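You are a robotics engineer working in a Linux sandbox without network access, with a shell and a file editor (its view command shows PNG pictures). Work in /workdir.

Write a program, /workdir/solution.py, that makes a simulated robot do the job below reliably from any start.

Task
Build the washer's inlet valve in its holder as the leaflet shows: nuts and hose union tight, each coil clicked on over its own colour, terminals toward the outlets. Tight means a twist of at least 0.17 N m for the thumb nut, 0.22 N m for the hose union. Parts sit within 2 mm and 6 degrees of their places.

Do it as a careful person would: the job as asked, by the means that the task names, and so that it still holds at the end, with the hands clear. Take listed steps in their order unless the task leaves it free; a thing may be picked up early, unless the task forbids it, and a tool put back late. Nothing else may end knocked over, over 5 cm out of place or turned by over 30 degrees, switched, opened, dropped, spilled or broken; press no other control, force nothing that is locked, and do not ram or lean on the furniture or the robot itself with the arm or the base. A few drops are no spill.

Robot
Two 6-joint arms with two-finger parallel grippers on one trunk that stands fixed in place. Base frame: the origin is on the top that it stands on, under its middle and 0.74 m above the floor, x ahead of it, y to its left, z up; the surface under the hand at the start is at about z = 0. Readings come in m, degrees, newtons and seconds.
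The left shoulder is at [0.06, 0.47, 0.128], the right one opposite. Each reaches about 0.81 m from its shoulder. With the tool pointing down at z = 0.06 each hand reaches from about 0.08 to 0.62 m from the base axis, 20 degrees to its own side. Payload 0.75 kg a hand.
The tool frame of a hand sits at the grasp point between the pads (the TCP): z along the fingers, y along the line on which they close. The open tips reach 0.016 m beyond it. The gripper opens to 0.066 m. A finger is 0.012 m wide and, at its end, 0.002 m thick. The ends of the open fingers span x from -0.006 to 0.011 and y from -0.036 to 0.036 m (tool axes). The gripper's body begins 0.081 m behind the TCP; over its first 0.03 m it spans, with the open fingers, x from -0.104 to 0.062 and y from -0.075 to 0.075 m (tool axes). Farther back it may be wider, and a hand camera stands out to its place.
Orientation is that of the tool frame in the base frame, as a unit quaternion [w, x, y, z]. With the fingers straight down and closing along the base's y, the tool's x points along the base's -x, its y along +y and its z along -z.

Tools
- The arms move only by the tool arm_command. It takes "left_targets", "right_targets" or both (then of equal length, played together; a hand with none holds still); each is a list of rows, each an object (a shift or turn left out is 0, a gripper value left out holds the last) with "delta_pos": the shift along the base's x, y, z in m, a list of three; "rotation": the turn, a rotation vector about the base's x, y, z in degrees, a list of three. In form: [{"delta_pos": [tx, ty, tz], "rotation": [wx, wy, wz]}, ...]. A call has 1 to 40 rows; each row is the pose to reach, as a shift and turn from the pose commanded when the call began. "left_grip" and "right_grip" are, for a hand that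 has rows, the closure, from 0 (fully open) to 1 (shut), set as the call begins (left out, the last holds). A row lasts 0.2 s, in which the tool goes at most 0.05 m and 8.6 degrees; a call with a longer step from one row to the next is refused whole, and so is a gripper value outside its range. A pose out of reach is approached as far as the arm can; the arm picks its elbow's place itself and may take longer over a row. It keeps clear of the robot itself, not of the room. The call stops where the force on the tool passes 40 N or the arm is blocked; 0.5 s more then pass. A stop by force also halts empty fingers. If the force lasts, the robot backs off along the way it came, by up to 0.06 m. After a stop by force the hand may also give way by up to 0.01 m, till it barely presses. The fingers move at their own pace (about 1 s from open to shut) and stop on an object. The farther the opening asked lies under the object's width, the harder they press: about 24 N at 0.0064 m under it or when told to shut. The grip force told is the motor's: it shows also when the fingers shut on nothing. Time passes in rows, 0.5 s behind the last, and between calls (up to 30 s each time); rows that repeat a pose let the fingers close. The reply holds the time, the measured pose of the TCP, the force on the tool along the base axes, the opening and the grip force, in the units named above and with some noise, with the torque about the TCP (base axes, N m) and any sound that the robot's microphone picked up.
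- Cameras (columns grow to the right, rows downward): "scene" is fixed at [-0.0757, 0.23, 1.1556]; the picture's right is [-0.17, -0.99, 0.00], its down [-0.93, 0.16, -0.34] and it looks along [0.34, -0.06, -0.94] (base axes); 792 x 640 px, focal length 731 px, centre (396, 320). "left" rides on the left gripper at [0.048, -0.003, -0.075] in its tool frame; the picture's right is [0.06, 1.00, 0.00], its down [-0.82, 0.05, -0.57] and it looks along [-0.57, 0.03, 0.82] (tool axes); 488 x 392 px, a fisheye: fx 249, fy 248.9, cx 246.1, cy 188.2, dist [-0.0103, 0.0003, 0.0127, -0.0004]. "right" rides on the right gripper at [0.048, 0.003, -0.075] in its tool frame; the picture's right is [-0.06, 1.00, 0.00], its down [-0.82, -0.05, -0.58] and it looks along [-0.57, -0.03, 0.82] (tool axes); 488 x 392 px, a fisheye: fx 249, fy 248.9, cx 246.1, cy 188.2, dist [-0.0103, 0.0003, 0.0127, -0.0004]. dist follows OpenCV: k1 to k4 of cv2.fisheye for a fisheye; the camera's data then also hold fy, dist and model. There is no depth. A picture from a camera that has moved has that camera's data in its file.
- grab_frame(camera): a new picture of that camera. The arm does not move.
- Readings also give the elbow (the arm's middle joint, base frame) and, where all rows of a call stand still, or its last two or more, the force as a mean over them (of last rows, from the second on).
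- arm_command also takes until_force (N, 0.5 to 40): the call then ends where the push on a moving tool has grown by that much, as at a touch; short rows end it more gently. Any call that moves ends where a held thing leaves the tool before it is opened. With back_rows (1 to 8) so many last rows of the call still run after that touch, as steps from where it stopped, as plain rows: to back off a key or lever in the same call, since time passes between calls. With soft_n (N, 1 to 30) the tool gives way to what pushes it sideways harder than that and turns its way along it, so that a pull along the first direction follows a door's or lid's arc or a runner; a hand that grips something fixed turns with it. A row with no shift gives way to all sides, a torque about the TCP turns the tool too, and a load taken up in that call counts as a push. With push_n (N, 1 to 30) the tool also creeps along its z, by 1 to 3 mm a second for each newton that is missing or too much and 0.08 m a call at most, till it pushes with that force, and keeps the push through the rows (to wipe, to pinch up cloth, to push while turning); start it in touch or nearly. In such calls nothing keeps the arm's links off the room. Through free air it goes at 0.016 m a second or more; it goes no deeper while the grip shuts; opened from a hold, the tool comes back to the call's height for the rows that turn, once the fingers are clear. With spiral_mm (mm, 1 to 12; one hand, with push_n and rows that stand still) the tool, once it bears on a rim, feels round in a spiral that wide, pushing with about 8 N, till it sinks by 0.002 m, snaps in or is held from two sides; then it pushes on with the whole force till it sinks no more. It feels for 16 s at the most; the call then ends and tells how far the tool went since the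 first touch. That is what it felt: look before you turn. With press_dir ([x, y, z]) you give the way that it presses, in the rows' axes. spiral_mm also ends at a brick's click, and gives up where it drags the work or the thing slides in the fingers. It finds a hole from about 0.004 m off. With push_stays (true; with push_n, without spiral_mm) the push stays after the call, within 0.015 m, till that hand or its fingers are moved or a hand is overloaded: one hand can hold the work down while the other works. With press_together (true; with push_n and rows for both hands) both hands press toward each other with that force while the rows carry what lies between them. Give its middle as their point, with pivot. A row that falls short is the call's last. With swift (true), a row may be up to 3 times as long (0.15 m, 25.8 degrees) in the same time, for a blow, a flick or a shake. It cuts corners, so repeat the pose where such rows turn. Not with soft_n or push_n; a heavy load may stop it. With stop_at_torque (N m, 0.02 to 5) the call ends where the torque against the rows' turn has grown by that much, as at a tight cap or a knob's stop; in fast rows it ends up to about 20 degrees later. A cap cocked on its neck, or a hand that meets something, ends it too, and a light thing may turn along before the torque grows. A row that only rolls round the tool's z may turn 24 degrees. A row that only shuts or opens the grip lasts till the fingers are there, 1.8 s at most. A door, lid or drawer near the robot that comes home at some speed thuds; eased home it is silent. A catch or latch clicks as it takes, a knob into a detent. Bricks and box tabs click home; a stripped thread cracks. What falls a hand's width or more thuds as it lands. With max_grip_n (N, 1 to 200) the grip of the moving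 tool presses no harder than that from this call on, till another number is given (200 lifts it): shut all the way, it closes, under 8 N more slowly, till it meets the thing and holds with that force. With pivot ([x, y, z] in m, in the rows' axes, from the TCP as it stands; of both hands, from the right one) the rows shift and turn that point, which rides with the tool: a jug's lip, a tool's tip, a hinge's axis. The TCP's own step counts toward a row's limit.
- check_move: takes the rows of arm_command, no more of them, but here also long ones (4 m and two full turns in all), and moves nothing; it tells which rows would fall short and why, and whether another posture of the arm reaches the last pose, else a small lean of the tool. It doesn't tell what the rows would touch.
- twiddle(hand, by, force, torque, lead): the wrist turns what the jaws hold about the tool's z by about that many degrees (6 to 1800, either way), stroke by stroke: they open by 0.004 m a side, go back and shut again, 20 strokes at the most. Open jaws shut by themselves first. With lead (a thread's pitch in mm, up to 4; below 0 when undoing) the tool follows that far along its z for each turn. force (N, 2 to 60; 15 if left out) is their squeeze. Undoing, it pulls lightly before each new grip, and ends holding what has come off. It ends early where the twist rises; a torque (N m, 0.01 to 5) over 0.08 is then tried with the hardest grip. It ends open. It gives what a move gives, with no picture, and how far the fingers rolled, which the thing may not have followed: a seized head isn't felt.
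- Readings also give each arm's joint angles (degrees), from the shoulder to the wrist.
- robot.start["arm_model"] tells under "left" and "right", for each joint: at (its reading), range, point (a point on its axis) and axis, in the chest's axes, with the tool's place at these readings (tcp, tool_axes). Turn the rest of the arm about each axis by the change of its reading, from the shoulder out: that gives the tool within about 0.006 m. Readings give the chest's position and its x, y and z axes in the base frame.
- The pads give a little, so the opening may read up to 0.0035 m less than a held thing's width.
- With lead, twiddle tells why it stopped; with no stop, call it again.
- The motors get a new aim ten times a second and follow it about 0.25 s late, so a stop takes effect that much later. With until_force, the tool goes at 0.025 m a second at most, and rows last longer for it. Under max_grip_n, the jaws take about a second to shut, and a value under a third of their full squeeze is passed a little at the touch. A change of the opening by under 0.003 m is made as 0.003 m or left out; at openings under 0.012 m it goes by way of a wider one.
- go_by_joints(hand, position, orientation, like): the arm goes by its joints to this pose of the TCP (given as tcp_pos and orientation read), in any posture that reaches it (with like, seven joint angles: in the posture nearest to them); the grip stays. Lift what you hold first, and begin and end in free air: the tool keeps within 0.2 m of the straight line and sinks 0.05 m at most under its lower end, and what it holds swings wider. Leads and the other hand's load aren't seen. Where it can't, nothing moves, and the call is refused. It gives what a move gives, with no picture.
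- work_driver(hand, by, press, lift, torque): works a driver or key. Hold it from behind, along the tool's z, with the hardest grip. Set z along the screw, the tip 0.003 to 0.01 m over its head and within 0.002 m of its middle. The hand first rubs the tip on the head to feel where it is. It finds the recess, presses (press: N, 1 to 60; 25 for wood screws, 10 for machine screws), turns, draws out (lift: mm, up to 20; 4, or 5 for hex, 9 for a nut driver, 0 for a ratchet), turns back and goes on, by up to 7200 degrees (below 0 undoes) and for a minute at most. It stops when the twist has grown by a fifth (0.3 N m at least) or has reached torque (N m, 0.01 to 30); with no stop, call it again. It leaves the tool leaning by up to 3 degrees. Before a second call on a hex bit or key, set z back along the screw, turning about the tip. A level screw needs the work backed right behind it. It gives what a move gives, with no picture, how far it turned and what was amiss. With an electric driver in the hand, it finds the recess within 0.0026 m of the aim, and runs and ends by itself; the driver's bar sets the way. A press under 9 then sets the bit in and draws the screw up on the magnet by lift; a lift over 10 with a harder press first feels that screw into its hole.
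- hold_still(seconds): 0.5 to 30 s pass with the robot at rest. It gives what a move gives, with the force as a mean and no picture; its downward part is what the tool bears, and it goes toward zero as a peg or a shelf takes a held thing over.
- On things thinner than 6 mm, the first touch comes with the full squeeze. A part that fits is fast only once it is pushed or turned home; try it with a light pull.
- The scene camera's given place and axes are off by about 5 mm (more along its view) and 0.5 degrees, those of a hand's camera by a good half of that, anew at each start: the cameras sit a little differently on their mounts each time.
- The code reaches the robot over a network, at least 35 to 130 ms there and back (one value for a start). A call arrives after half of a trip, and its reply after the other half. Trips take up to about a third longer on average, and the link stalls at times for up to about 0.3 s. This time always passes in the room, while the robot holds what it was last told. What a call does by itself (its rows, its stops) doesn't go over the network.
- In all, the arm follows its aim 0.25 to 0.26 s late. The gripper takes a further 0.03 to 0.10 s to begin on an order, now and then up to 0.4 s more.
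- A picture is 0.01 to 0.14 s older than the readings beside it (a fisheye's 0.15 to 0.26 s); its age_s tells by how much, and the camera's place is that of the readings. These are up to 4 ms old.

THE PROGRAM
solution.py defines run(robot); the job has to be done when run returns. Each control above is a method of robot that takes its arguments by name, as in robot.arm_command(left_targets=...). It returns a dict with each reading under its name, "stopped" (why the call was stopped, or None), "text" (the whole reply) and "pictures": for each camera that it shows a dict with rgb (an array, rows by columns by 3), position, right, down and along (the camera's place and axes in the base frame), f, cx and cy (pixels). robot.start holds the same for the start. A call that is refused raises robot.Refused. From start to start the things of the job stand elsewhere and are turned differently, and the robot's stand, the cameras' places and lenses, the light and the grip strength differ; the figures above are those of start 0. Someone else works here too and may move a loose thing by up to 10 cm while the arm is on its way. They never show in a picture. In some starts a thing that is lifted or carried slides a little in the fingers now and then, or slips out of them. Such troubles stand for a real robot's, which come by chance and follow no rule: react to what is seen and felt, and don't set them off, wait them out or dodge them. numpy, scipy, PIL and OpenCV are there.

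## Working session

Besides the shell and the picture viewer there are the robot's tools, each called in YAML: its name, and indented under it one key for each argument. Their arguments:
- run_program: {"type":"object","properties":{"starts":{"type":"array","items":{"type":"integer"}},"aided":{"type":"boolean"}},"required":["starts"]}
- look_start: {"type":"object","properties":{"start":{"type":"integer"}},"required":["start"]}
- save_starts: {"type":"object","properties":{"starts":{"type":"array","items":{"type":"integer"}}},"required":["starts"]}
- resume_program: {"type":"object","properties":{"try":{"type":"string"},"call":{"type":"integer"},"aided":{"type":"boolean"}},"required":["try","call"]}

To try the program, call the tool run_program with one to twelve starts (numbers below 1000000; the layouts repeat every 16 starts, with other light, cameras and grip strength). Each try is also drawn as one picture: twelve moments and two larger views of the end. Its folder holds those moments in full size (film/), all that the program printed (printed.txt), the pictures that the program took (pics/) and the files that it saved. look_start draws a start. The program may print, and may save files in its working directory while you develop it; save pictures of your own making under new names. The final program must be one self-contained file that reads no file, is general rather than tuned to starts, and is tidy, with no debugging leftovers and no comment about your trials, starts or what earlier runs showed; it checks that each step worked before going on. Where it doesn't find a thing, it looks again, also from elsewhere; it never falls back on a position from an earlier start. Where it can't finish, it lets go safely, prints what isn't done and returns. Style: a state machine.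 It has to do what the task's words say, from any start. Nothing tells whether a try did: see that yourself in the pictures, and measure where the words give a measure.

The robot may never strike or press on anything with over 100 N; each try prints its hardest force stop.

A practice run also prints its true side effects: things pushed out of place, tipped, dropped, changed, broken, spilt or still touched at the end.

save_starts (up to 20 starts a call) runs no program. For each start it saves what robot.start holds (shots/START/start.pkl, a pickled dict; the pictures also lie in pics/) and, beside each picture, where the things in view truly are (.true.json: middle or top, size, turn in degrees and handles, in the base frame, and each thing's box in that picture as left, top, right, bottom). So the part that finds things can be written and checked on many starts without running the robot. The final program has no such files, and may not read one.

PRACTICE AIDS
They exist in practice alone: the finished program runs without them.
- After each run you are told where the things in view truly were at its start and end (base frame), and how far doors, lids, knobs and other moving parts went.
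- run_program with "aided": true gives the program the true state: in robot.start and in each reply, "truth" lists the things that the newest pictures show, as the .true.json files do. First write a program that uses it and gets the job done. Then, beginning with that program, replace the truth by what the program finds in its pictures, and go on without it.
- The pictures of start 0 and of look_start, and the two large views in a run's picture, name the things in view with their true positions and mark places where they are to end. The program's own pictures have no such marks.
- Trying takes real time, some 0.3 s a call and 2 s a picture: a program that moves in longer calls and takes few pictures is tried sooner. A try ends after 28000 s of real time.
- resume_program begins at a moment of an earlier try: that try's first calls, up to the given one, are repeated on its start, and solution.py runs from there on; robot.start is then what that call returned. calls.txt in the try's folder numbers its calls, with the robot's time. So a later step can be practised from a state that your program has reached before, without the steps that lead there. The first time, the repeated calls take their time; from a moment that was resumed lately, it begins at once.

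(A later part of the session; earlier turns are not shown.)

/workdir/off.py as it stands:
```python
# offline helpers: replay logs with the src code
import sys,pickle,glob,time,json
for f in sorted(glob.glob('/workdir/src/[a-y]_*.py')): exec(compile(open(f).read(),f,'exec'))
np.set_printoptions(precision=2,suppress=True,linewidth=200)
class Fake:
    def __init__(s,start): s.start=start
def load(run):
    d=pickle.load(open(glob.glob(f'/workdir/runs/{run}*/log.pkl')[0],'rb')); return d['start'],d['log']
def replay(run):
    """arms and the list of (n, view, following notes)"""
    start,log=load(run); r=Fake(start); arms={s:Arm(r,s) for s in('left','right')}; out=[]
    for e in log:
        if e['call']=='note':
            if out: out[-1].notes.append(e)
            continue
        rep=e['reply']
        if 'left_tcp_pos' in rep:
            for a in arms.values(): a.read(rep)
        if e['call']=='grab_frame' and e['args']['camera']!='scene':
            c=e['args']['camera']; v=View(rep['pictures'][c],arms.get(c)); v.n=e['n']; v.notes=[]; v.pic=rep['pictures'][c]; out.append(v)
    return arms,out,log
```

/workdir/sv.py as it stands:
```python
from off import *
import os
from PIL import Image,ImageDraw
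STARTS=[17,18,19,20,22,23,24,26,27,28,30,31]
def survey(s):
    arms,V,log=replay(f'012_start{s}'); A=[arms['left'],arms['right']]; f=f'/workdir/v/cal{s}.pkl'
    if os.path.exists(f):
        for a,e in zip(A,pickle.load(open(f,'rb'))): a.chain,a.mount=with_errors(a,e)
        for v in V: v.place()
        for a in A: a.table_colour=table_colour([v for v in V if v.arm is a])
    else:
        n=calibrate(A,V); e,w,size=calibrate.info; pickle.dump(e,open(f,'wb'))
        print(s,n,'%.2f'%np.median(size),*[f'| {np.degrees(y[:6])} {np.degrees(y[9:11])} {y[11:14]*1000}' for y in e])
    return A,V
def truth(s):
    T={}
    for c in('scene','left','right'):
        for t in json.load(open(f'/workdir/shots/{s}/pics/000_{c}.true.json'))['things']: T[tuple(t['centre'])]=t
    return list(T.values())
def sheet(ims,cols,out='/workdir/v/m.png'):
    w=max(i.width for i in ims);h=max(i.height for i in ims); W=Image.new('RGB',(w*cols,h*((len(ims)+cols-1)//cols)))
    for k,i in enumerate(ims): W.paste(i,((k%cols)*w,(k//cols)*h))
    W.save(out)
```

```bash
cd /workdir; sed -n 300,600p src/k_job.py; cat src/z_run.py
```

```text
        return self.carry

    def load_in(self, view, guesses, blockers=(), spread=IN_HAND):
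        """The load in the tool's frame, as this view alone shows it."""
        seen = best_fit(self.load_kind, [view.tool @ held for held in guesses], [view], spread, reaches=(2.5, 1.5, 1.5),
                        blockers=blockers, axes=view.tool.R)
        return Thing(seen.kind, view.tool.inverse @ seen.pose, seen.support)

    def look_at_load(self):
        """Makes sure that the load is still there, and follows it where it has slid or swung; gives the view."""
        view = self.arm.view()
        if not self.holding():
            raise Trouble("it slipped out of the fingers")
        pads, down = Pose(PADS.p - 4 * MM * EZ), -view.tool.R[2]
        if self.thing.kind is PLUNGER:          # its ends show plainly only now that it is out of its rack
            shifts = np.outer(np.linspace(-3 * MM, 3 * MM, 9), np.cross(EY, down))
            seen = self.load_in(view, [self.held.moved(shift) for shift in shifts], spread=UNMOVED)
            say("plunger", seen.support, self.held.way_to(seen.pose))  # DEV
            if seen.support > 0.25:
                self.held = self.held_look = seen.pose
        still = self.load_in(view, [self.held_look])
        moved = self.load_in(view, [pads.moved(slide * MM * down, swing * DEG * EY) @ pads.inverse @ self.held_look
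                                    for slide in (0, 3, 6, 9) for swing in (0, -10, 10, -22, 22)])
        seen = moved if moved.support > max(still.support + 0.18, 0.45) else still
        slid = self.held_look.way_to(seen.pose)
        say("in hand", still.support, moved.support, self.arm.opening, slid, self.held_look.way_to(moved.pose))  # DEV
        if seen is moved or (seen.support > 0.45 and np.abs(slid[[0, 2, 4]] / (2 * MM, 3 * MM, 4 * DEG)).max() > 1):
            self.held, self.held_look = self.held.moved(slid[:3], slid[3:]), seen.pose
            say("SLID")  # DEV
        return view

    def carry(self):
        arm, route = self.arm, self.route
        if route.relay:
            self.travel((route.goal @ route.hold).raised(10 * MM))
            self.look_at_load()
            return self.set_down
        self.travel((self.seat() @ self.turned).raised(self.step.entry + 10 * MM) @ self.held.inverse)
        view = self.look_at_load()
        if self.built:
            body, load = self.built[0], Thing(self.thing.kind, view.tool @ self.held)
            seen = fit(BODY, body.pose, [view], IN_POCKET, (2, 1.5, 1.5), [load] + self.built[1:])
            say("body", seen.support, body.pose.way_to(seen.pose))  # DEV
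            if seen.support > 0.25:
                body.pose = seen.pose
        self.play = np.zeros(3)
        if self.thing.kind is SEAL:         # the strainer, whose stem it goes over, may stand a little off the middle
            strainer = self.seat() @ Pose(-FLANGE * MM * EZ)
            seen = fit(STRAINER, strainer, [view], IN_POCKET, (2, 1.5, 1.5), [load])
            self.play = (seen.pose.p - strainer.p) * (seen.support > 0.4)
            say("play", seen.support, self.play * 1000)  # DEV
        return self.put_in

    # ------------------------------------------------------------ putting in

    def enter(self, aim, level):
        """Lines the load up just over the height at which it meets a guide, and dips it in."""
        arm = self.arm
        arm.move(aim.raised(level + 3 * MM) @ self.held.inverse, pace=0.005, free=level == self.step.entry)
        arm.settle(aim.raised(level), self.held, 0.45 * MM, 1.7 * MM, (0.4 if self.thing.kind.period else 5) * DEG, 3 * MM)
        say("hover", arm.tries, aim.way_to(arm.pose @ self.held))  # DEV
        arm.dip(arm.height_over(aim, self.held) - level + 3 * MM)
        say("dip", aim.way_to(arm.pose @ self.held), arm.force)  # DEV

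    def release(self):
        arm = self.arm
        top = max(self.skyline, self.load.top) if self.held else self.skyline
        arm.relax(max(self.grip.wide if self.route.relay else self.grip.width + 2 * PLACE_GAP, arm.opening))
        self.held = None
        self.rise(top)

    def set_down(self):
        """Leaves the load on the table: for the other hand, or to drop into a better stance."""
        thing, goal, pinched = self.thing, self.route.goal, isinstance(self.grip, Pinch)
        self.arm.lower(thing.kind.grounded(goal @ self.route.hold @ self.held) if pinched else goal, self.held)
        left_at = Pose(np.r_[self.load.pose.p[:2], goal.p[2]], goal.R)
        self.release()
        if pinched:
            thing.pose, self.troubles = goal, self.troubles + 1
            return self.search if self.troubles <= self.PATIENCE else self.give_up
        seen = fit_around(thing.kind, left_at, [self.arm.view()], ())
        say("relayed", seen, goal.way_to(seen.pose))  # DEV
        thing.pose = seen.pose
        if seen.support < 0.33 - thing.kind.faint:
            raise Trouble("it is not where it was set down")
        return self.choose

    def put_in(self):
        """Enters the load guide by guide; where it bears on a rim, lifts it a little and tries again beside."""
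        arm, step = self.arm, self.step
        seat, level = (self.seat() @ self.turned).moved(self.play), step.entry
        for _ in range(3 + len(step.guides)):
            aim = seat.moved(hand_axes(heading_and_lean(arm.pose.R)[0]) @ FEELERS[self.misses % len(FEELERS)])
            self.enter(aim, level)
            ahead = step.guides[step.guides < level - 5 * MM]
            goal = ahead[0] + 5 * MM if len(ahead) else step.rest
            left = arm.lower(aim.raised(goal), self.held)
            if left > 3 * MM and step.kind is SEAL:         # a catch swings it in the light grip
                self.misses = len(FEELERS)
                break
            if 3 * MM < left < 7 * MM and step.kind is PLATE and not len(ahead):        # it may hang lower than thought
                return self.let_go
            if left > 3 * MM:
                level = step.entry if goal + left > step.entry - 2 * MM else goal + left
                self.misses += 1
            elif len(ahead):
                level = ahead[0]
            elif step.kind in THREADS:
                return self.screw
            else:
                return self.press
        raise Trouble("it does not go in")

    def regrip(self, angle, height, spot=FINGERTIPS):
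        """Opens, rolls back to an angle and takes hold again, with that spot of the tool that far above the seat."""
        arm = self.arm
        if arm.opening < self.grip.width + PLACE_GAP:
            arm.relax(self.grip.width + 2 * PLACE_GAP)
        arm.send(arm.rolled(angle, 22 * DEG))
        tips = Pose(self.seat().p + height * EZ, hand_axes(heading_and_lean(arm.pose.R)[0]))
        if np.hypot(*((arm.pose @ spot).p - tips.p)[:2]) > 6 * MM:
            raise Trouble("the hand is pushed off")
        arm.settle(tips, spot, 0.9 * MM, 1.2 * MM, 8 * DEG)
        arm.grip(0)
        say("regrip", arm.tries, ((arm.pose @ spot).p - self.seat().p) * 1000, arm.opening)  # DEV
        if not self.holding():
            raise Trouble("the fingers did not get it")

    def screw(self):
        """Turns a nut or the union down stroke by stroke, till it meets its seat and comes tight."""
        arm, grip, rise = self.arm, self.grip, self.step.rest
        pitch, tight = THREADS[self.thing.kind]
        self.thing.pose, self.held = self.seat() @ self.turned, None
        arm.relax(grip.width + 2 * PLACE_GAP)
        first, last = arm.roll_range()
        for _ in range(int(2 * np.pi * (rise / pitch + 4) / (last - first))):
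            self.regrip(first, grip.span[0] + rise)
            before = arm.joints[5]
            arm.bear_down(1.5 * MM)
            met = arm.twist(last, 12 * DEG, 0.6 * tight)
            rise = max(rise - pitch * abs(arm.joints[5] - before) / (2 * np.pi), 0)
            say("stroke", met, (arm.joints[5] - before) / DEG, ((arm.pose @ FINGERTIPS).p - self.seat().p) * 1000, arm.opening, arm.torque)  # DEV
            if met and self.tighten(first, min(rise, 1 * MM), tight):
                self.felt_home = True
                return self.let_go
        raise Trouble("it does not come tight")

    def tighten(self, first, rise, tight):
        """Short strokes, each from a fresh grip, till they meet more than the twist asked for and get no further;
        tells whether they did."""
        arm, met = self.arm, 0
        for start in first + np.arange(8) * 7 * DEG:
            self.regrip(start, self.grip.span[0] + rise, PADS)
            met += arm.twist(start + 35 * DEG, 5 * DEG, 1.3 * tight)
            say("tighten", met, (arm.chain.screw * arm.joints[5] - start) / DEG, ((arm.pose @ PADS).p - self.seat().p) * 1000, arm.opening, arm.torque)  # DEV
            if met > (1 if arm.chain.screw * arm.joints[5] - start < 10 * DEG else 3):
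                return True
        return False

    def screw_again(self):
        """Brings the open hand down again round the thing in its seat."""
        self.use(self.route.arm)
        tool = self.thing.pose.raised(self.step.rest) @ self.route.hold
        above = tool.raised(self.thing.kind.height)
        self.travel(above, self.grip.width + 2 * PLACE_GAP)
        self.arm.settle(above, height=2 * MM, yaw=5 * DEG)
        self.arm.move(tool, pace=0.005)
        return self.screw

    def press(self):
        """With the thing at its seat: a coil is home only once it is pushed till it clicks."""
        if self.thing.kind is COIL:
            self.arm.push(33)
            say("press", self.arm.clicked, self.seat().way_to(self.arm.pose))  # DEV
        self.felt_home = self.thing.kind is not COIL
        return self.let_go

    def tamp(self):
        """Presses on a thing from above with the fingertips, and feels whether it is at its seat."""
        self.use(self.route.arm)
        arm, thing = self.arm, self.thing
        opening, height = np.array(STRADDLE[thing.kind]) * MM
        tool = Pose(thing.pose.p + height * EZ, (thing.pose @ self.route.hold).R) @ PADS.inverse
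        tool = tool.raised(lift_needed(tool, thing.pose.p[2] + height))
        self.travel(tool.raised(self.step.entry + 8 * MM), opening)
        for height in (self.step.entry + 2 * MM, 6 * MM):
            if arm.lower(tool.raised(height)) < 2 * MM:
                arm.settle(tool.raised(height), height=2 * MM, yaw=2 * DEG)
        arm.lower(tool.raised(-5 * MM * (thing.kind in MOUTHS)))
        say("tamped", tool.way_to(arm.pose))  # DEV
        if not -4.5 * MM < arm.height_over(tool) < 2.5 * MM:
            self.felt_home = False
            raise Trouble("it is not felt at its seat")
        return self.press

    def let_go(self):
        self.thing.pose = self.seat() @ self.turned
        self.felt_home |= self.thing.kind is COIL and self.arm.clicked
        self.release()
        return self.check

    def inspect(self, views):
        """The thing, if the views show it at its seat, and whether it sits right there."""
        seat, kind, blockers = self.thing.pose, self.thing.kind, self.thing.neighbours(self.room.things)
        if kind in MOUTHS:          # their edges are faint in the body, but what they cover is dark
            others = [thing for thing in self.built[1:] if np.hypot(*(thing.pose.p - seat.p)[:2]) > 10 * MM]
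            say("covered", [colour_of(self.thing, [view], MOUTHS[kind], others)[0].round(2).item() for view in views])  # DEV
            covered = all(colour_of(self.thing, [view], MOUTHS[kind], others)[0] > 0.25 for view in views)
            return self.thing if covered else None, covered
        home = fit(kind, seat, views, IN_SEAT, (2.5, 2, 1.5, 1.5), blockers)
        high = best_fit(kind, [seat.raised(z * MM) for z in (4, 8, 12)], views, IN_SEAT, blockers=blockers)
        seen = high if high.support > home.support + 0.1 else home
        say("placed", home.support, high.support, seat.way_to(seen.pose), colour_of(seen, views))  # DEV
        off = np.abs(seat.way_to(seen.pose) / SEATED)
        if kind is PLATE:       # pale on the pale body: where the views leave a doubt, the fingertips decide
            return seen, self.tamps > 0 or (seen.support > 0.3 and off.max() < 1)
        if seen.support < (0.3 if coloured_like(kind, colour_of(seen, views)) else 0.55):
            return None, False
        askew = kind in (SEAL, COIL) and seen.support < 0.45
        if kind is DIAPHRAGM and self.felt_home:        # black in a black bore: its height is felt better than seen
            off[2] /= 3
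        return seen, off.max() < 1 and not askew

    def check(self):
        """Looks whether the thing sits in its seat; from more sides where one view leaves a doubt."""
        arm, thing, kind = self.arm, self.thing, self.thing.kind
        arm.move(arm.pose.raised(12 * MM), opening=0.05)
        views = [arm.view()] + ([arm.side_view()] if kind is PLUNGER else [])
        seen, right = self.inspect(views)
        if kind is BODY or not right:
            views = self.look_round(thing.pose.p, 0.04) + views * (kind not in MOUTHS)
            seen, right = self.inspect(views)
        if not seen:
            raise Trouble("it is not in its seat")
        if not (right and self.felt_home):
            print("%s: it is not home yet" % self.step.name)
            self.troubles += 1
            if self.troubles > self.PATIENCE:
                return self.give_up
            if kind in THREADS:
                return self.screw_again
            self.tamps += 1
            if self.tamps % 3 and (right or kind is not COIL):
                return self.tamp
            thing.pose = seen.pose
            return self.choose
        if kind is BODY:
            thing.pose = fit(BODY, thing.pose, views, blockers=thing.neighbours(self.room.things)).pose
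            self.rings = ring_colours(thing, views)
            say("rings", self.rings)  # DEV
        self.built.append(thing)
        self.todo.pop(0)
        self.thing, self.troubles, self.misses, self.tamps, self.room.mishaps = None, 0, 0, 0, []
        return self.choose

    # ------------------------------------------------------------ when things go wrong, and the end

    def recover(self):
        """Comes up from where the hand is; goes on with its load, or looks for the thing again."""
        arm = self.arm
        if self.held and self.holding():
            self.rise((arm.pose @ self.held).p[2] + self.step.entry)
            if self.misses >= len(FEELERS):         # it may not lie in the fingers as thought: take it anew
                self.route, self.misses = (asides(self.room, self.thing, self.route) + [self.route])[0], 0
            return self.carry
        if self.held and not self.route.relay and np.hypot(*(self.load.pose.p - self.seat().p)[:2]) < 10 * MM:
            return self.let_go          # it may have dropped into its seat
        if self.held:
            self.thing.pose = upright(*self.load.middle[:2])
        if self.thing:
            self.release()
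        return self.search

    def give_up(self):
        """Leaves a load on a free spot, or where it came from."""
        if self.held and self.holding():
            place = ([route.goal for route in asides(self.room, self.thing, self.route)] + [self.route.start])[0]
            self.rise(self.skyline)
            self.travel(place.raised(20 * MM) @ self.held.inverse)
            self.arm.lower(place, self.held)
        if self.thing:
            self.release()
        return self.finish

    def finish(self):
        print("Not done: " + ", ".join(step.name for step in self.todo) if self.todo else "The valve is built.")
        self.park()
        return None


def run(robot):
    Job(robot).run()
```

```bash
cd /workdir; for n in 79 80 81; do echo "=== $n"; cat runs/044_start$n/printed.txt | cut -c1-160 | head -70; done
```

```text
=== 79
226 RECOVERED left diaphragm troubles 3 112 s
255 RECOVERED left guide tube troubles 1 46 s
292 RECOVERED left thumb nut troubles 1 40 s
391 RECOVERED right thumb nut troubles 3 167 s
421 RECOVERED strainer troubles 1 44 s
454 RECOVERED hose union troubles 1 70 s
484 RECOVERED middle coil troubles 1 64 s
654 GAVE UP left coil
=== 80
202 RECOVERED left diaphragm troubles 2 44 s
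277 RECOVERED left guide tube troubles 3 152 s
344 RECOVERED left thumb nut troubles 2 120 s
405 RECOVERED right thumb nut troubles 2 64 s
672 GAVE UP strainer
701 RECOVERED hose union troubles 1 64 s
730 RECOVERED middle coil troubles 1 62 s
759 RECOVERED left coil troubles 1 62 s
951 RECOVERED right coil troubles 6 307 s
=== 81
337 RECOVERED left diaphragm troubles 6 370 s
372 RECOVERED left guide tube troubles 1 54 s
404 RECOVERED left thumb nut troubles 1 49 s
496 RECOVERED right thumb nut troubles 3 173 s
572 RECOVERED strainer troubles 2 154 s
602 RECOVERED hose union troubles 1 63 s
633 RECOVERED middle coil troubles 1 64 s
734 RECOVERED left coil troubles 3 230 s
794 RECOVERED right coil troubles 2 146 s
```

```bash
cd /workdir; cat exp/slip2.py; cat exp/rec.py; cat ck.py; cat rm.py
```

```text
# dev: every chosen part is dropped once during its first carry; it counts as recovered once the hand finds it standing again
_rng=None; _carry=Job.carry; _take=Job.take; _give_up=Job.give_up; _begin=Job.begin
def true_of(job,p,r=.03):
    T=[t for t in job.arm.reply.get('truth',[]) if np.hypot(*(np.array(t['centre'][:2])-p[:2]))<r]
    return [(t['name'],t['centre'],t['yaw'],t.get('tilt')) for t in T]
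def begin(s):
    s.todo=[t for t in STEPS if t.name in NAMES]; s.slipped=['valve body']; return _begin(s)
begin.__name__='begin'; Job.begin=begin
def carry(s):
    global _rng
    if _rng is None: _rng=np.random.default_rng(SEED+int(abs(s.built[0].pose.p[0] if s.built else s.thing.pose.p[0])*1e7))
    if s.step.name in s.slipped or isinstance(s.grip,Pinch): return _carry(s)
    s.slipped.append(s.step.name); a=s.arm; r=s.route
    goal=(r.goal@r.hold).raised(10*MM) if r.relay else (s.seat()@s.turned).raised(s.step.entry+10*MM)@s.held.inverse
    h=max(s.skyline,.073)+28*MM+s.hang
    path=a.plan(a.way_up(a.pose,h)+a.way_up(goal,h)[::-1]+[goal],.035)
    u=_rng.random(); k=int(len(path)*(_rng.uniform(.1,.4) if u<.65 else _rng.uniform(.4,.8))); k=min(max(k,1),len(path))
    aims=[a.resting(j) for j in path]
    a.send(aims[:k]); more=aims[k:k+3] or [aims[-1]]*3
    a.send(more,s.grip.width+8*MM); a.wait(1.0)
    say('SLIP',s.step.name,k,len(path),a.pose.p*1000); s.t_slip=REC.t
    s.troubles+=1
    return s.recover
carry.__name__='carry'; Job.carry=carry
def next_step(s):
    loose=[t for t in s.room.of_kind(s.todo[0].kind) if t not in s.built]
    t=s.thing or s.__dict__.get('last')
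    if t in s.room.things: s.built.append(t)
    elif s.todo[0].kind is COIL: s.todo=s.todo[:1]
    s.todo.pop(0); s.thing=s.held=None; s.troubles=s.misses=s.tamps=0; s.room.mishaps=[]; s.surveys=1
    return s.choose
def take(s):
    if s.step.kind is not BODY and s.step.name in s.slipped and not isinstance(s.grip,Pinch):
        say('RECOVERED',s.thing,true_of(s,s.thing.middle)); _print(REC.n,'RECOVERED',s.step.name,'troubles',s.troubles,'%.0f s'%(REC.t-s.t_slip))
        return next_step(s)
    return _take(s)
take.__name__='take'; Job.take=take
def give_up(s):
    _print(REC.n,'GAVE UP',s.todo[0].name); say('GAVE UP')
    if s.todo[0].kind is BODY: return _give_up(s)
    _give_up(s); return next_step(s)
give_up.__name__='give_up'; Job.give_up=give_up
def tell(*a): say('!!',*a)
SEED=0; Job.PATIENCE=6
NAMES=('valve body','left diaphragm','left guide tube','left thumb nut','right thumb nut','strainer','hose union','middle coil','left coil','right coil')


# ---- development recorder
import pickle as _pk, traceback as _tb, time as _time, io as _io, glob as _glob, sys as _sys
RESUME = None   # (run folder, checkpoint number)
STOP = None     # stop when this many steps are built
class Rec:
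    def __init__(s, robot):
        s._r = robot; s.start = robot.start; s.Refused = robot.Refused; s.log = []; s.n = 0; s.t = 0
    def __getattr__(s, name):
        f = getattr(s._r, name)
        def g(**k):
            r = f(**k); s.n += 1; s.t = r.get('time_s', s.t)
            s.log.append({'n': s.n, 'call': name, 'args': k, 'reply': r}); return r
        return g
    def note(s, **k): s.log.append({'n': s.n, 'call': 'note', **k})
    def save(s): _pk.dump({'start': s.start, 'log': s.log}, open('log.pkl', 'wb'))
def _fmt(x):
    if isinstance(x, Thing): return '%s %s y%.1f s%.2f' % (x.kind.name, np.round(x.pose.p * 1000, 1), x.pose.yaw / DEG, x.support)
    if isinstance(x, np.ndarray) and x.shape == (6,): return '[%.1f %.1f %.1f | %.1f %.1f %.1f]' % (*(x[:3] * 1000), *np.degrees(x[3:]))
    if isinstance(x, (float, np.floating)): return '%.4g' % x if abs(x) < .1 else '%.2f' % x
    return str(x)
_print = print
def say(*a):
    with open('say.txt', 'a') as f: _print('%d/%.0f' % (REC.n, REC.t), *map(_fmt, a), file=f)
def tell(*a): say('!!', *a); _print('%d' % REC.n, *[str(x)[:300] for x in a], flush=True)
def extra(arm): return [line[:90] for line in arm.reply["text"].split("\n") if not line.startswith(("left", "right", "chest", "time"))]
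class _P(_pk.Pickler):
    def persistent_id(s, o):
        if o is REC: return ('rec',)
        if isinstance(o, type) and globals().get(o.__name__) is o and o.__module__ == Pose.__module__: return ('g', o.__name__)
        if isinstance(o, Kind): return ('g', next(k for k, v in globals().items() if v is o))
        if isinstance(o, Step) and o in STEPS: return ('step', STEPS.index(o))
        if isinstance(o, Grip): return ('grip', next(k for k, v in globals().items() if isinstance(v, Kind) and GRIPS.get(v) is o))
        if isinstance(o, View):
            if not hasattr(o, 'file'):
                o.file = 'view%d_%d.pkl' % (REC.n, id(o)); d = {k: v for k, v in o.__dict__.items() if k not in ('image', 'clear', 'arm')}
                _P(open(o.file, 'wb')).dump((o.arm.side, d))
            return ('view', o.file)
    def reducer_override(s, o):
        if not isinstance(o, type) and type(o).__module__ == Pose.__module__ and hasattr(o, '__dict__') and not callable(type(o).__dict__.get('__get__')) and type(o).__name__ in globals():
            return object.__new__, (type(o),), o.__dict__
        return NotImplemented
class _U(_pk.Unpickler):
    views = {}
    def persistent_load(s, p):
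        if p[0] == 'rec': return REC
        if p[0] == 'g': return globals()[p[1]]
        if p[0] == 'step': return STEPS[p[1]]
        if p[0] == 'grip': return GRIPS[globals()[p[1]]]
        if p[1] not in _U.views:
            side, d = _U(open(_glob.glob('/workdir/runs/*/' + p[1])[0], 'rb')).load(); v = object.__new__(View); v.__dict__.update(d); v.side = side; _U.views[p[1]] = v
        return _U.views[p[1]]
def restore(folder, n):
    job, name = _U(open(_glob.glob('/workdir/runs/%s*/ck%d_*.pkl' % (folder, n))[-1], 'rb')).load()
    for a in job.arms: hasattr(a, 'commanded') or a.note_aim(a.aim)
    job.__dict__.setdefault('leads', []); job.room.__dict__.setdefault('mishaps', [])
    for v in _U.views.values(): v.arm = job.arms[v.side == 'right']
    return job, name
class Stop(BaseException): pass
def checkpoint(job, state):
    if not _glob.glob('ck%d_*.pkl' % REC.n): _P(open('ck%d_%s.pkl' % (REC.n, state.__name__), 'wb')).dump((job, state.__name__))
    if STOP is not None and len(job.built) >= STOP and state.__name__ == 'choose': raise Stop
def run(robot):
    rec = Rec(robot); globals()['REC'] = rec; globals()['print'] = tell
    np.set_printoptions(precision=2, suppress=True, linewidth=200)
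    try:
        if RESUME and robot.start['time_s'] > 1:
            job, name = restore(*RESUME); rec.n = RESUME[1]; job.__dict__.pop('survey', 0); job.begin = getattr(job, name); globals().get('patch', id)(job); job.run()
        else: main(rec)
    except Stop: pass
    except Exception: _print(_tb.format_exc()[-1500:])
    rec.save()
# load a checkpoint offline: from ck import *; job,name=ck('014_start17',152)
from off import *
exec(open('/workdir/exp/rec.py').read())
from PIL import Image,ImageDraw
class _R: start=None; Refused=Exception
REC=Rec(_R())
def ck(folder,n=None):
    if n is None: n=max(int(f.split('/ck')[1].split('_')[0]) for f in glob.glob(f'/workdir/runs/{folder}*/ck*.pkl'))
    return restore(folder,n)
def run_views(folder,job):
    start,log=load(folder); A={a.side:a for a in job.arms}; V={}
    for e in log:
        if e['call']=='note': continue
        rep=e['reply']
        if 'left_tcp_pos' in rep:
            for a in A.values(): a.read(rep)
        if e['call']=='grab_frame' and e['args']['camera']!='scene':
            c=e['args']['camera']; V[e['n']]=View(rep['pictures'][c],A[c])
    return V
def over(view,things,size=None,scale=3,centre=None):
    im=Image.fromarray(view.rgb).resize((view.rgb.shape[1]*scale,view.rgb.shape[0]*scale),Image.BICUBIC); d=ImageDraw.Draw(im); U=[]
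    for t in things:
        P=t.pose(t.kind.edges(t.pose.inverse(view.pose.p))[0]); px,ok=in_sight(view,P,[o for o in things if o is not t]); U.append((px+.5)*scale-.5)
        for u,v in U[-1][ok]: d.rectangle([u-.5,v-.5,u+.5,v+.5],fill=(255,0,255))
    if size:
        c=(U[0].min(0)+U[0].max(0))/2; im=im.crop((int(c[0]-size/2),int(c[1]-size/2),int(c[0]-size/2)+size,int(c[1]-size/2)+size))
    return im
def sheet(ims,cols,out='/workdir/v/m.png'):
    w=max(i.width for i in ims);h=max(i.height for i in ims); W=Image.new('RGB',(w*cols,h*((len(ims)+cols-1)//cols)))
    for k,i in enumerate(ims): W.paste(i,((k%cols)*w,(k//cols)*h))
    W.save(out)
def fitdim(make,prm,groups,step=1.5,reaches=(3,2,1.5,1.5,1.5),free=(0,1,5)):
    """groups: [(pose,views,blockers)], poses free in given dofs"""
    names=list(prm); prm=dict(prm); poses=[g[0] for g in groups]; N=len(names)+6*len(groups)
    for reach in reaches:
        H=np.diag(np.r_[[1/2**2]*len(names),np.tile([1e3 if j in free else 1e13 for j in range(6)],len(groups))]); g=np.zeros(N)
        for gi,(_,views,bl) in enumerate(groups):
            P=poses[gi]
            for v in views:
                eye=P.inverse(v.pose.p); sh=make(**prm); pts,ways=joined(p.edges(eye,step*MM) for p in sh); ok=~hidden(sh,eye,pts)
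                px,s=in_sight(v,P(pts),bl); ok&=s
                if ok.sum()<6: continue
                al=v.pixels(P(pts+1e-5*ways))-px; nr=unit(al[:,::-1]*(1,-1)+1e-15); off,sure=nearest_edges(v,px[ok],nr[ok],reach)
                J=np.zeros((ok.sum(),N)); f=lambda q:((v.pixels(q)-px)*nr).sum(1)[ok]
                for j,k in enumerate(names):
                    q=joined(p.edges(eye,step*MM) for p in make(**{**prm,k:prm[k]+1e-3}))[0]
                    if len(q)==len(pts): J[:,j]=f(P(q))/1e-3
                for j in range(6):
                    e=np.eye(6)[j]*1e-6; J[:,len(names)+6*gi+j]=f(P.moved(e[:3],e[3:])(pts))/1e-6
                w=sure/(1+(off/(.3*reach+.2))**2)**2; H+=J.T@(J*w[:,None]); g+=J.T@(w*off)
        x=np.linalg.solve(H,g)
        for j,k in enumerate(names): prm[k]+=x[j]
        poses=[p.moved(y[:3],y[3:]) for p,y in zip(poses,x[len(names):].reshape(-1,6))]
    print({k:round(float(v),2) for k,v in prm.items()},[p.p*1000 for p in poses]); return prm,poses
# offline: take_stock + choose for every step on the saved surveys
exec(open("/workdir/off.py").read()); exec(open("/workdir/sv.py").read().replace("from off import *",""))
exec(open('/workdir/exp/rec.py').read())
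class _R: start=None; Refused=Exception
REC=Rec(_R())
def job_of(s):
    A,V=survey(s); j=object.__new__(Job); j.arms=A; j.arm=A[0]; j.room,j.built,j.todo=Room(),[],list(STEPS); j.surveys=1; j.thing=j.held=None; j.rings=['red','yellow','green']
    j.take_stock(V,Room.AREA); j.room.map_table(V); return j,[k.name for k in j.missing]
if __name__=='__main__':
  _say=say
  for s in map(int,sys.argv[1:]):
    t0=time.time(); say=lambda *a:0; j,ok=job_of(s); print('start',s,ok,'%.0f s'%(time.time()-t0)); out=[]
    while j.todo:
        t0=time.time()
        try: j.choose()
        except Trouble as e: out.append('%s: %s'%(j.todo.pop(0).name,e)); continue
        r=j.route; out.append('%s %s%.1f%s(%d)%s'%(j.step.kind.name[-5:],r.arm.side[0],r.cost,'R'*r.relay,heading_and_lean(r.hold.R)[1][:2].round(2).__abs__().max()/DEG,'[%.0fs]'%(time.time()-t0) if time.time()-t0>3 else '')); j.thing.pose=r.goal
        if not r.relay: j.built.append(j.thing); j.todo.pop(0); j.thing=None
        if len(out)>30: break
    print('  '+'; '.join(out),flush=True)
```

```bash
cd /workdir; grep -n "" runs/044_start79/say.txt | sed -n '/SLIP left coil/,$p' | cut -c1-210 | head -90
```

```text
149:495/1048 SLIP left coil 7 16 [211.46 -36.6  139.92]
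150:510/1072    cand coil [ 169.2 -143.6   35.3] y-87.7 s0.57 89.25 0.57 [1.91 1.41 0.85]
151:510/1072 found coil [ 169.2 -143.6   35.3] y-87.7 s0.57
152:510/1072 == left coil right 2.27 relay r 0.34 0.39 lean 40.01 48.00 tilt 89.25 1.25
153:513/1106 look coil [ 164.6 -149.8   35.3] y-89.5 s0.13 [-4.7 -6.2 0.0 | -0.0 0.0 -1.8]
154:513/1106 !! left coil: it is no longer where it was
155:529/1138 forgot plunger [ 142.3 -114.7    5. ] y93.0 s0.54
156:529/1138    cand coil [268.7 -84.1   1.6] y16.1 s0.47 9.35 0.47 [1.75 0.56 0.46]
157:529/1138    cand coil [164.9 -64.   34.6] y-86.9 s0.43 87.27 0.43 [1.89 1.26 0.76]
158:529/1138    cand coil [265.2 -85.3  26.5] y-160.4 s0.43 171.49 0.43 [1.07 0.46 0.42]
159:529/1138 brass [0.07 0.14 0.18 0.27 0.22 0.11 0.11 0.11 0.07 0.08 0.13 0.15]
160:529/1138 found coil [268.7 -84.1   1.6] y16.1 s0.47
161:529/1138    cand plunger [ 142.2 -114.6    5.1] y93.1 s0.53 0.18 0.79 [1.85 1.42 1.18]
162:529/1138 found plunger [ 142.2 -114.6    5.1] y93.1 s0.53
163:529/1138 == left coil right 1.00 relay r 0.44 0.51 lean 9.35 0 tilt 9.35 0
164:532/1173 look coil [266.8 -83.8   1.6] y14.9 s0.28 [-1.9 0.3 0.0 | -0.0 -0.0 -1.2]
165:532/1173 !! left coil: it is no longer where it was
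166:547/1202 leads
167:654/1415 forgot plunger [138.  -34.8   5. ] y93.0 s0.53
168:654/1415 forgot plunger [140.1 -74.6   5.1] y93.0 s0.52
169:654/1415 forgot plunger [ 142.2 -114.7    5. ] y93.1 s0.51
170:654/1415    cand plunger [137.9 -34.7   5.1] y93.0 s0.53 0.21 0.79 [1.82 1.42 1.18]
171:654/1415    cand plunger [140.  -74.5   5. ] y93.0 s0.53 0.21 0.79 [1.87 1.45 1.19]
172:654/1415    cand plunger [ 142.2 -114.6    4.9] y93.0 s0.51 0.21 0.77 [1.82 1.38 1.13]
173:654/1415    cand plunger [159.4 -18.6   3.5] y91.7 s0.55 90.00 0.60 [0.36 0.4  0.46]
174:654/1415 found plunger [137.9 -34.7   5.1] y93.0 s0.53 plunger [140.  -74.5   5. ] y93.0 s0.53 plunger [ 142.2 -114.6    4.9] y93.0 s0.51
175:654/1415 !! left coil: not found
176:654/1415 GAVE UP
177:654/1415 !! The valve is built.
```

```bash
cd /workdir; sed -n '/SLIP strainer/,/GAVE UP/p' runs/044_start80/say.txt | cut -c1-210 | head -70; echo; sed -n '/SLIP right coil/,$p' runs/044_start80/say.txt | cut -c1-210 | head -70
```

```text
417/901 SLIP strainer 3 15 [231.54 262.3  133.44]
432/927    cand strainer [201.6 320.2   8.3] y44.9 s0.52 75.00 0.57 [1.18 1.   1.04]
432/927    cand strainer [201.7 319.8   8.1] y44.7 s0.54 75.75 0.54 [1.17 1.01 1.04]
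432/927 leads [0.21 0.33 0.01]
444/964    cand strainer [201.7 320.4   8.3] y44.9 s0.54 75.00 0.59 [1.15 0.98 1.08]
444/964    cand strainer [201.7 320.    8.4] y44.7 s0.55 76.49 0.55 [1.15 1.   1.08]
444/964 leads
551/1164 forgot plunger [ 147.  -158.2    4.8] y57.1 s0.62
551/1164 forgot plunger [190.6 -91.    4.9] y57.1 s0.66
551/1164 forgot plunger [ 168.8 -124.5    4.8] y57.1 s0.67
551/1164    cand strainer [201.7 320.1   8.3] y44.9 s0.54 75.01 0.59 [0.91 0.82 0.99]
551/1164    cand strainer [201.8 319.5   7.9] y44.6 s0.57 77.10 0.57 [0.93 0.8  0.98]
551/1164    cand plunger [ 168.7 -124.6    5. ] y57.2 s0.66 0.02658 0.92 [2.19 1.65 1.33]
551/1164    cand plunger [190.5 -91.    5. ] y57.2 s0.65 0.02647 0.91 [2.22 1.7  1.38]
551/1164    cand plunger [ 146.9 -158.3    4.9] y57.2 s0.62 0.02675 0.88 [2.12 1.59 1.25]
551/1164    cand plunger [  21.5 -372.5    3.5] y0.1 s0.45 90.00 0.50 [0.29 0.29 0.27]
551/1164 found plunger [ 168.7 -124.6    5. ] y57.2 s0.66 plunger [190.5 -91.    5. ] y57.2 s0.65 plunger [ 146.9 -158.3    4.9] y57.2 s0.62
551/1164 !! strainer: not found
564/1218    cand strainer [201.5 320.4   8.2] y44.9 s0.53 75.00 0.58 [1.2  1.05 1.06]
564/1218    cand strainer [201.6 320.    7.7] y44.7 s0.55 75.70 0.55 [1.17 1.04 1.07]
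564/1218 leads
629/1349 SWING [29.0, 53.0, 31.0, -8.0, 116.0, -31.0] [19.0, 2.0, 115.0, 21.0, 46.0, -51.0]
672/1426 forgot plunger [ 168.7 -124.8    4.9] y57.2 s0.65
672/1426 forgot plunger [190.5 -91.    4.9] y57.2 s0.59
672/1426 forgot plunger [ 147.  -158.5    4.9] y57.2 s0.67
672/1426    cand strainer [201.5 320.1   8.3] y44.8 s0.51 75.01 0.56 [1.02 0.92 1.12]
672/1426    cand strainer [200.9 319.5   7.3] y44.5 s0.55 78.12 0.55 [1.06 0.93 1.11]
672/1426    cand plunger [ 147.1 -158.5    4.9] y57.1 s0.67 0.08063 0.93 [2.16 1.61 1.27]
672/1426    cand plunger [ 168.7 -124.9    4.9] y57.1 s0.65 0.08068 0.91 [2.15 1.61 1.27]
672/1426    cand plunger [190.5 -91.1   5. ] y57.1 s0.59 0.08062 0.85 [1.92 1.47 1.19]
672/1426    cand plunger [ 114.7 -381.6    3.5] y-43.3 s0.56 90.00 0.61 [0.45 0.41 0.39]
672/1426 found plunger [ 147.1 -158.5    4.9] y57.1 s0.67 plunger [ 168.7 -124.9    4.9] y57.1 s0.65 plunger [190.5 -91.1   5. ] y57.1 s0.59
672/1426 !! strainer: not found
672/1426 GAVE UP

839/1884 SLIP right coil 19 28 [344.74 -25.6  143.45]
854/1912    cand coil [443.4 -29.3  26.1] y4.6 s0.81 179.99 0.86 [0.3  0.87 0.32]
854/1912    cand coil [443.4 -29.3  26.1] y4.6 s0.81 179.99 0.86 [0.3  0.87 0.32]
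854/1912    cand coil [443.5 -29.2  25.7] y4.5 s0.82 179.28 0.82 [0.3  0.87 0.32]
854/1912    cand coil [443.4 -29.3  -0. ] y-175.9 s0.69 0.00781 0.74 [0.64 1.28 0.45]
854/1912 brass [-40.1 -60.1 -109.0 | -2.7 -4.1 -5.6]
854/1912 found coil [443.4 -29.3  26.1] y4.6 s0.81
854/1912 == right coil right 1.87 relay r 0.58 0.40 lean 42.00 40.00 tilt 179.99 98.01
857/1951 look coil [444.  -28.8  26.1] y4.4 s0.63 [0.6 0.5 0.0 | -0.0 0.0 -0.2]
863/1958 gripped 1 0.0373 32.90 0.31 False [-0.1 0.5 0.0 | -0.0 0.0 0.1] [-0.1 0.1 -0.2 | -0.0 1.5 0.0]
867/1968 in hand 0.59 0.66 0.0373 [-0.1 0.2 -0.1 | -0.0 1.2 0.1] [-1.6 -0.1 2.2 | 0.0 0.8 -0.0]
872/1976 down [0.2 0.9 -0.1 | 0.1 0.0 -0.0] [-5.6, -1.9, 7.1]
887/2004    cand coil [ 438.8 -344.7   15.1] y-105.3 s0.77 90.00 0.82 [0.59 1.3  0.44]
887/2004    cand coil [ 438.8 -344.7   15.1] y-138.4 s0.76 89.99 0.81 [0.59 1.3  0.44]
887/2004    cand coil [ 438.7 -344.8   15. ] y-97.3 s0.77 89.58 0.77 [0.59 1.29 0.43]
887/2004    cand coil [ 415.2 -357.6   15.5] y-3.7 s0.51 91.08 0.51 [0.56 1.15 0.46]
887/2004 found coil [ 438.8 -344.7   15.1] y-105.3 s0.77
887/2004 == right coil right 2.34 relay r 0.40 0.32 lean 20.00 20.00 tilt 90.00 90.00
890/2033 look coil [ 438.8 -344.3   15.1] y-116.2 s0.73 [-0.0 0.4 -0.0 | -0.0 0.0 0.2]
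894/2037 gripped 0 0.0373 33.00 0.73 True [0.3 -0.0 -0.0 | 0.0 0.0 0.3] [0.0 -0.0 0.1 | -0.0 0.2 0.0]
898/2045 in hand 0.68 0.68 0.0373 [-0.1 -0.0 0.1 | -0.0 -0.1 -0.0] [-0.1 -0.0 0.1 | -0.0 -0.1 -0.0]
903/2054 down [1.6 0.4 -0.3 | -0.0 0.1 -0.3] [-5.2, -1.0, 9.6]
918/2080    cand coil [ 366.4 -391.2   15. ] y-87.6 s0.71 90.01 0.76 [0.6  1.18 0.43]
918/2080    cand coil [ 366.5 -391.1   15. ] y-109.2 s0.71 90.00 0.76 [0.6  1.18 0.42]
918/2080    cand coil [ 366.3 -391.2   14.9] y-130.4 s0.70 89.61 0.70 [0.59 1.18 0.43]
918/2080    cand coil [ 367.6 -389.3   15.1] y137.7 s0.44 90.01 0.49 [0.53 1.17 0.39]
918/2080 found coil [ 366.4 -391.2   15. ] y-87.6 s0.71
918/2080    cand strainer [ 337.8 -276.7   27. ] y-180.0 s0.46 180.00 0.51 [1. 1. 1.]
918/2080    cand strainer [ 337.8 -276.7   27. ] y-180.0 s0.46 180.00 0.51 [1. 1. 1.]
918/2080 == right coil right 1.01 relay r 0.32 0.38 lean 40.00 48.00 tilt 90.01 2.01
921/2110 look coil [ 366.3 -391.6   15. ] y-42.4 s0.62 [-0.2 -0.4 -0.1 | -0.0 -0.0 -0.3]
925/2114 gripped 0 0.0373 33.10 0.72 True [-0.2 -0.1 0.0 | -0.0 0.0 0.1] [-0.0 0.0 0.0 | -0.0 -0.0 -0.0]
929/2125 in hand 0.69 0.69 0.0373 [0.0 -0.0 -0.0 | -0.0 0.1 0.0] [0.0 -0.0 -0.0 | -0.0 0.1 0.0]
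933/2131 down [3.0 1.0 -0.1 | 0.9 -0.3 -0.3] [-1.9, -0.6, 4.8]
948/2160    cand coil [ 429.6 -349.6    0. ] y63.0 s0.81 0.01175 0.86 [0.66 1.28 0.45]
948/2160    cand coil [ 429.6 -349.6   -0. ] y62.9 s0.81 0.02094 0.86 [0.66 1.28 0.45]
948/2160    cand coil [ 429.6 -349.6   26.1] y-117.1 s0.78 180.00 0.83 [0.56 1.14 0.43]
948/2160    cand coil [ 429.6 -349.6   26.1] y-117.3 s0.77 179.99 0.82 [0.56 1.14 0.43]
948/2160 brass [ 0.19  0.27  0.22  0.16  0.26  0.24  0.03  0.03  0.    0.    0.01 -0.03]
948/2160 found coil [ 429.6 -349.6    0. ] y63.0 s0.81
948/2160 == right coil right 0.82  r 0.39 0.56 lean 0.01175 0.07243 tilt 0.01175 0.07243
951/2191 look coil [ 429.9 -349.4   -0. ] y62.8 s0.81 [0.3 0.1 -0.0 | 0.0 0.0 -0.2]
951/2191 RECOVERED coil [ 429.9 -349.4   -0. ] y62.8 s0.81 [('green coil', [0.429, -0.352, 0.013], 63.0, 0)]
951/2191 !! The valve is built.
```

```bash
cd /workdir; sed -n '/SLIP left diaph/,/RECOVERED/p' runs/044_start81/say.txt | cut -c1-210 | head -70; sed -n '/SLIP strainer/,/RECOVERED\|GAVE/p' runs/044_start77/say.txt | cut -c1-210 | head -70
```

```text
161/315 SLIP left diaphragm 7 11 [304.35 115.94 108.56]
167/322 placed 0.14 0.45 [-1.0 1.7 11.9 | 3.6 2.4 0.0] [1.08 0.79 0.52]
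179/344 placed 0.15 0.33 [-0.4 0.1 7.4 | 2.5 1.4 -0.0] [1.09 0.79 0.53]
179/344 !! left diaphragm: it is not in its seat
193/372    cand diaphragm [166.3 116.9  11.1] y-80.1 s0.61 113.70 0.61 [0.11 0.17 0.36]
193/372    cand diaphragm [167.1 117.   11.7] y-80.0 s0.54 113.00 0.59 [0.11 0.18 0.39]
193/372    cand diaphragm [166.1 116.6  11.8] y-90.0 s0.53 113.00 0.58 [0.12 0.17 0.35]
193/372 found diaphragm [166.3 116.9  11.1] y-80.1 s0.61
193/372 == left diaphragm left 5.74 relay r 0.37 0.39 lean 1.21 2.091e-06 tilt 113.70 113.70
196/397 look diaphragm [166.7 116.3  11.1] y-80.1 s0.42 [0.4 -0.6 -0.0 | -0.0 -0.0 -0.1]
205/407 gripped 4 0.0128 7.30 0.38 True [0.2 0.7 -0.0 | -0.0 0.0 0.0] [-0.2 0.0 0.5 | -0.0 -0.3 0.0]
209/418 in hand 0.57 0.66 0.0128 [-0.2 0.0 0.9 | -0.0 0.8 0.0] [-0.7 0.1 3.1 | -0.0 -0.9 0.0]
211/422 down [0.2 -0.4 -0.8 | 0.1 -0.1 0.1] [0.9, 0.1, 1.5]
226/451    cand diaphragm [442.7 433.   11.1] y39.9 s0.58 115.49 0.58 [0.28 0.43 0.84]
226/451    cand diaphragm [442.5 433.2  11.7] y40.0 s0.52 113.01 0.57 [0.3  0.45 0.88]
226/451 leads
333/649 forgot plunger [ 144.3 -148.8    5. ] y96.4 s0.48
333/649 forgot plunger [135.4 -69.5   5.1] y96.4 s0.50
333/649 forgot plunger [ 139.7 -109.     5.1] y96.4 s0.45
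333/649    cand diaphragm [443.4 433.6  10.9] y39.9 s0.61 116.99 0.61 [0.33 0.5  0.93]
333/649    cand diaphragm [442.4 433.4  11.7] y40.0 s0.56 113.01 0.61 [0.33 0.5  0.92]
333/649    cand diaphragm [ 502.  -140.5   11.5] y-159.9 s0.52 120.70 0.52 [1. 1. 1.]
333/649    cand diaphragm [434.9 424.3  11.8] y-120.0 s0.42 113.00 0.47 [0.26 0.36 0.71]
333/649    cand plunger [135.6 -69.4   5.2] y96.5 s0.50 0.11 0.76 [2.17 1.62 1.29]
333/649    cand plunger [ 144.5 -148.8    5.1] y96.5 s0.47 0.11 0.73 [1.79 1.33 1.04]
333/649    cand plunger [ 140.  -109.1    5.1] y96.5 s0.44 0.11 0.70 [2.  1.5 1.2]
333/649    cand plunger [  31.3 -366.2    6.1] y0.6 s0.48 88.66 0.48 [0.33 0.32 0.36]
333/649 found plunger [135.6 -69.4   5.2] y96.5 s0.50 plunger [ 144.5 -148.8    5.1] y96.5 s0.47 plunger [ 140.  -109.1    5.1] y96.5 s0.44
333/649 == left diaphragm left 2.68  r 0.31 0.43 lean 0.01724 0.04473 tilt 0.01724 0.04473
337/685 look diaphragm [287.9 253.   -0.2] y-45.0 s0.72 [-0.1 0.1 -0.1 | -0.0 -0.0 0.0]
337/685 RECOVERED diaphragm [287.9 253.   -0.2] y-45.0 s0.70 [('diaphragm', [0.278, 0.252, 0.008], -128.0, 0)]
366/768 SLIP strainer 3 17 [219.91 329.32 134.26]
381/795 forgot diaphragm [161.  318.1  -0. ] y-0.0 s0.80
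381/795    cand diaphragm [161.  318.1  -0. ] y0.0 s0.80 0.001088 0.85 [0.31 0.25 0.24]
381/795    cand diaphragm [161.  318.1  -0. ] y0.0 s0.80 0.002214 0.85 [0.31 0.25 0.24]
381/795    cand diaphragm [161.  318.   -0.3] y0.0 s0.80 0.23 0.80 [0.31 0.25 0.24]
381/795    cand diaphragm [165.8 419.5  11.8] y140.0 s0.47 113.00 0.52 [0.79 0.8  0.87]
381/795    cand strainer [183.3 394.9   8.3] y60.0 s0.49 75.00 0.54 [0.74 0.64 0.61]
381/795    cand strainer [185.5 393.    9.3] y44.6 s0.52 76.49 0.52 [0.5  0.5  0.58]
381/795    cand strainer [184.7 394.4   8.3] y44.9 s0.47 75.00 0.52 [0.47 0.49 0.58]
381/795    cand strainer [162.3 319.8  -0. ] y0.0 s0.43 0.001831 0.48 [0.33 0.29 0.32]
381/795 leads [0.19 0.41 0.01]
393/836    cand diaphragm [160.9 318.3   0. ] y0.0 s0.73 0.001374 0.78 [0.32 0.25 0.28]
393/836    cand diaphragm [160.9 318.3  -0. ] y0.0 s0.73 0.002733 0.78 [0.32 0.25 0.28]
393/836    cand diaphragm [160.8 318.3  -0.1] y0.0 s0.73 0.43 0.73 [0.32 0.25 0.28]
393/836    cand diaphragm [170.6 437.1  11.8] y-180.0 s0.47 113.00 0.52 [0.84 0.87 0.95]
393/836 found diaphragm [166.5 316.9  15.7] y-180.0 s0.42
393/836    cand strainer [180.4 397.7   8. ] y44.6 s0.75 76.70 0.75 [0.67 0.61 0.81]
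393/836    cand strainer [180.2 398.6   8.3] y44.9 s0.66 75.00 0.71 [0.64 0.58 0.8 ]
393/836    cand strainer [183.2 397.2  17.6] y-120.0 s0.46 117.00 0.51 [0.68 0.62 0.79]
393/836 found strainer [180.4 397.7   8. ] y44.6 s0.75
393/836 == strainer left 3.40 relay r 0.14 0.40 lean 40.01 34.00 tilt 76.70 2.70
394/849 !! strainer: the left arm was stopped: out of reach
409/878    cand strainer [180.6 397.8   8.3] y44.6 s0.72 76.35 0.72 [0.66 0.6  0.81]
409/878    cand strainer [180.2 398.9   8.3] y44.8 s0.62 75.00 0.67 [0.64 0.62 0.76]
409/878    cand strainer [183.2 397.1  17.6] y-120.0 s0.43 117.00 0.48 [0.69 0.63 0.76]
409/878 found strainer [180.6 397.8   8.3] y44.6 s0.72
409/878 == strainer left 6.97 relay r 0.14 0.40 lean 40.01 34.00 tilt 76.35 2.35
410/886 !! strainer: the left arm was stopped: out of reach
425/915    cand strainer [181.  397.6   9.3] y44.6 s0.76 76.86 0.76 [0.73 0.67 0.88]
425/915    cand strainer [180.5 398.6   8.3] y44.9 s0.67 75.00 0.72 [0.69 0.64 0.89]
425/915    cand strainer [183.4 396.8  17.6] y-120.0 s0.44 117.00 0.49 [0.79 0.71 0.84]
425/915 found strainer [181.  397.6   9.3] y44.6 s0.76
425/915 == strainer left 7.63 relay r 0.14 0.33 lean 54.00 26.00 tilt 76.86 3.14
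426/931 !! strainer: the left arm was stopped: out of reach
440/955 leads
547/1160 forgot plunger [ 145.5 -160.1    5. ] y69.6 s0.49
547/1160 forgot plunger [173.2 -85.1   5.1] y69.6 s0.59
547/1160 forgot plunger [ 159.4 -122.6    5. ] y69.6 s0.55
547/1160 forgot diaphragm [166.7 317.   15.7] y-180.0 s0.32
547/1160    cand diaphragm [161.1 318.1   0.1] y-0.0 s0.80 0.00293 0.85 [0.25 0.22 0.22]
547/1160    cand diaphragm [161.2 318.1   0.3] y-0.0 s0.80 0.25 0.80 [0.25 0.22 0.22]
547/1160    cand diaphragm [161.3 318.1   0. ] y-0.0 s0.75 0.003513 0.80 [0.25 0.22 0.22]
547/1160    cand diaphragm [ 526.4 -142.1   12.7] y-160.0 s0.54 116.44 0.54 [1. 1. 1.]
547/1160 found diaphragm [161.1 318.1   0.1] y-0.0 s0.80
547/1160    cand strainer [180.2 398.2   8.3] y44.9 s0.65 75.01 0.70 [0.6  0.59 0.74]
547/1160    cand strainer [180.4 397.7   8.2] y44.7 s0.67 76.07 0.67 [0.62 0.59 0.75]
547/1160    cand strainer [183.5 396.2   8.2] y59.9 s0.46 75.01 0.51 [0.57 0.56 0.69]
547/1160 found strainer [180.2 398.2   8.3] y44.9 s0.65
547/1160    cand plunger [173.2 -85.2   5.1] y69.6 s0.59 0.09769 0.85 [1.7  1.36 1.16]
547/1160    cand plunger [ 159.4 -122.8    5. ] y69.6 s0.54 0.09765 0.80 [1.76 1.4  1.19]
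547/1160    cand plunger [ 145.3 -160.3    5. ] y69.6 s0.49 0.09765 0.75 [1.7  1.31 1.09]
547/1160    cand plunger [ 106.  -370.8    3.5] y179.4 s0.46 90.00 0.51 [0.29 0.3  0.29]
547/1160 found plunger [173.2 -85.2   5.1] y69.6 s0.59 plunger [ 159.4 -122.8    5. ] y69.6 s0.54 plunger [ 145.3 -160.3    5. ] y69.6 s0.49
547/1160 == strainer left 7.44 relay r 0.14 0.40 lean 40.00 34.00 tilt 75.01 1.01
549/1197 !! strainer: the left arm was stopped: out of reach
549/1197 GAVE UP
```

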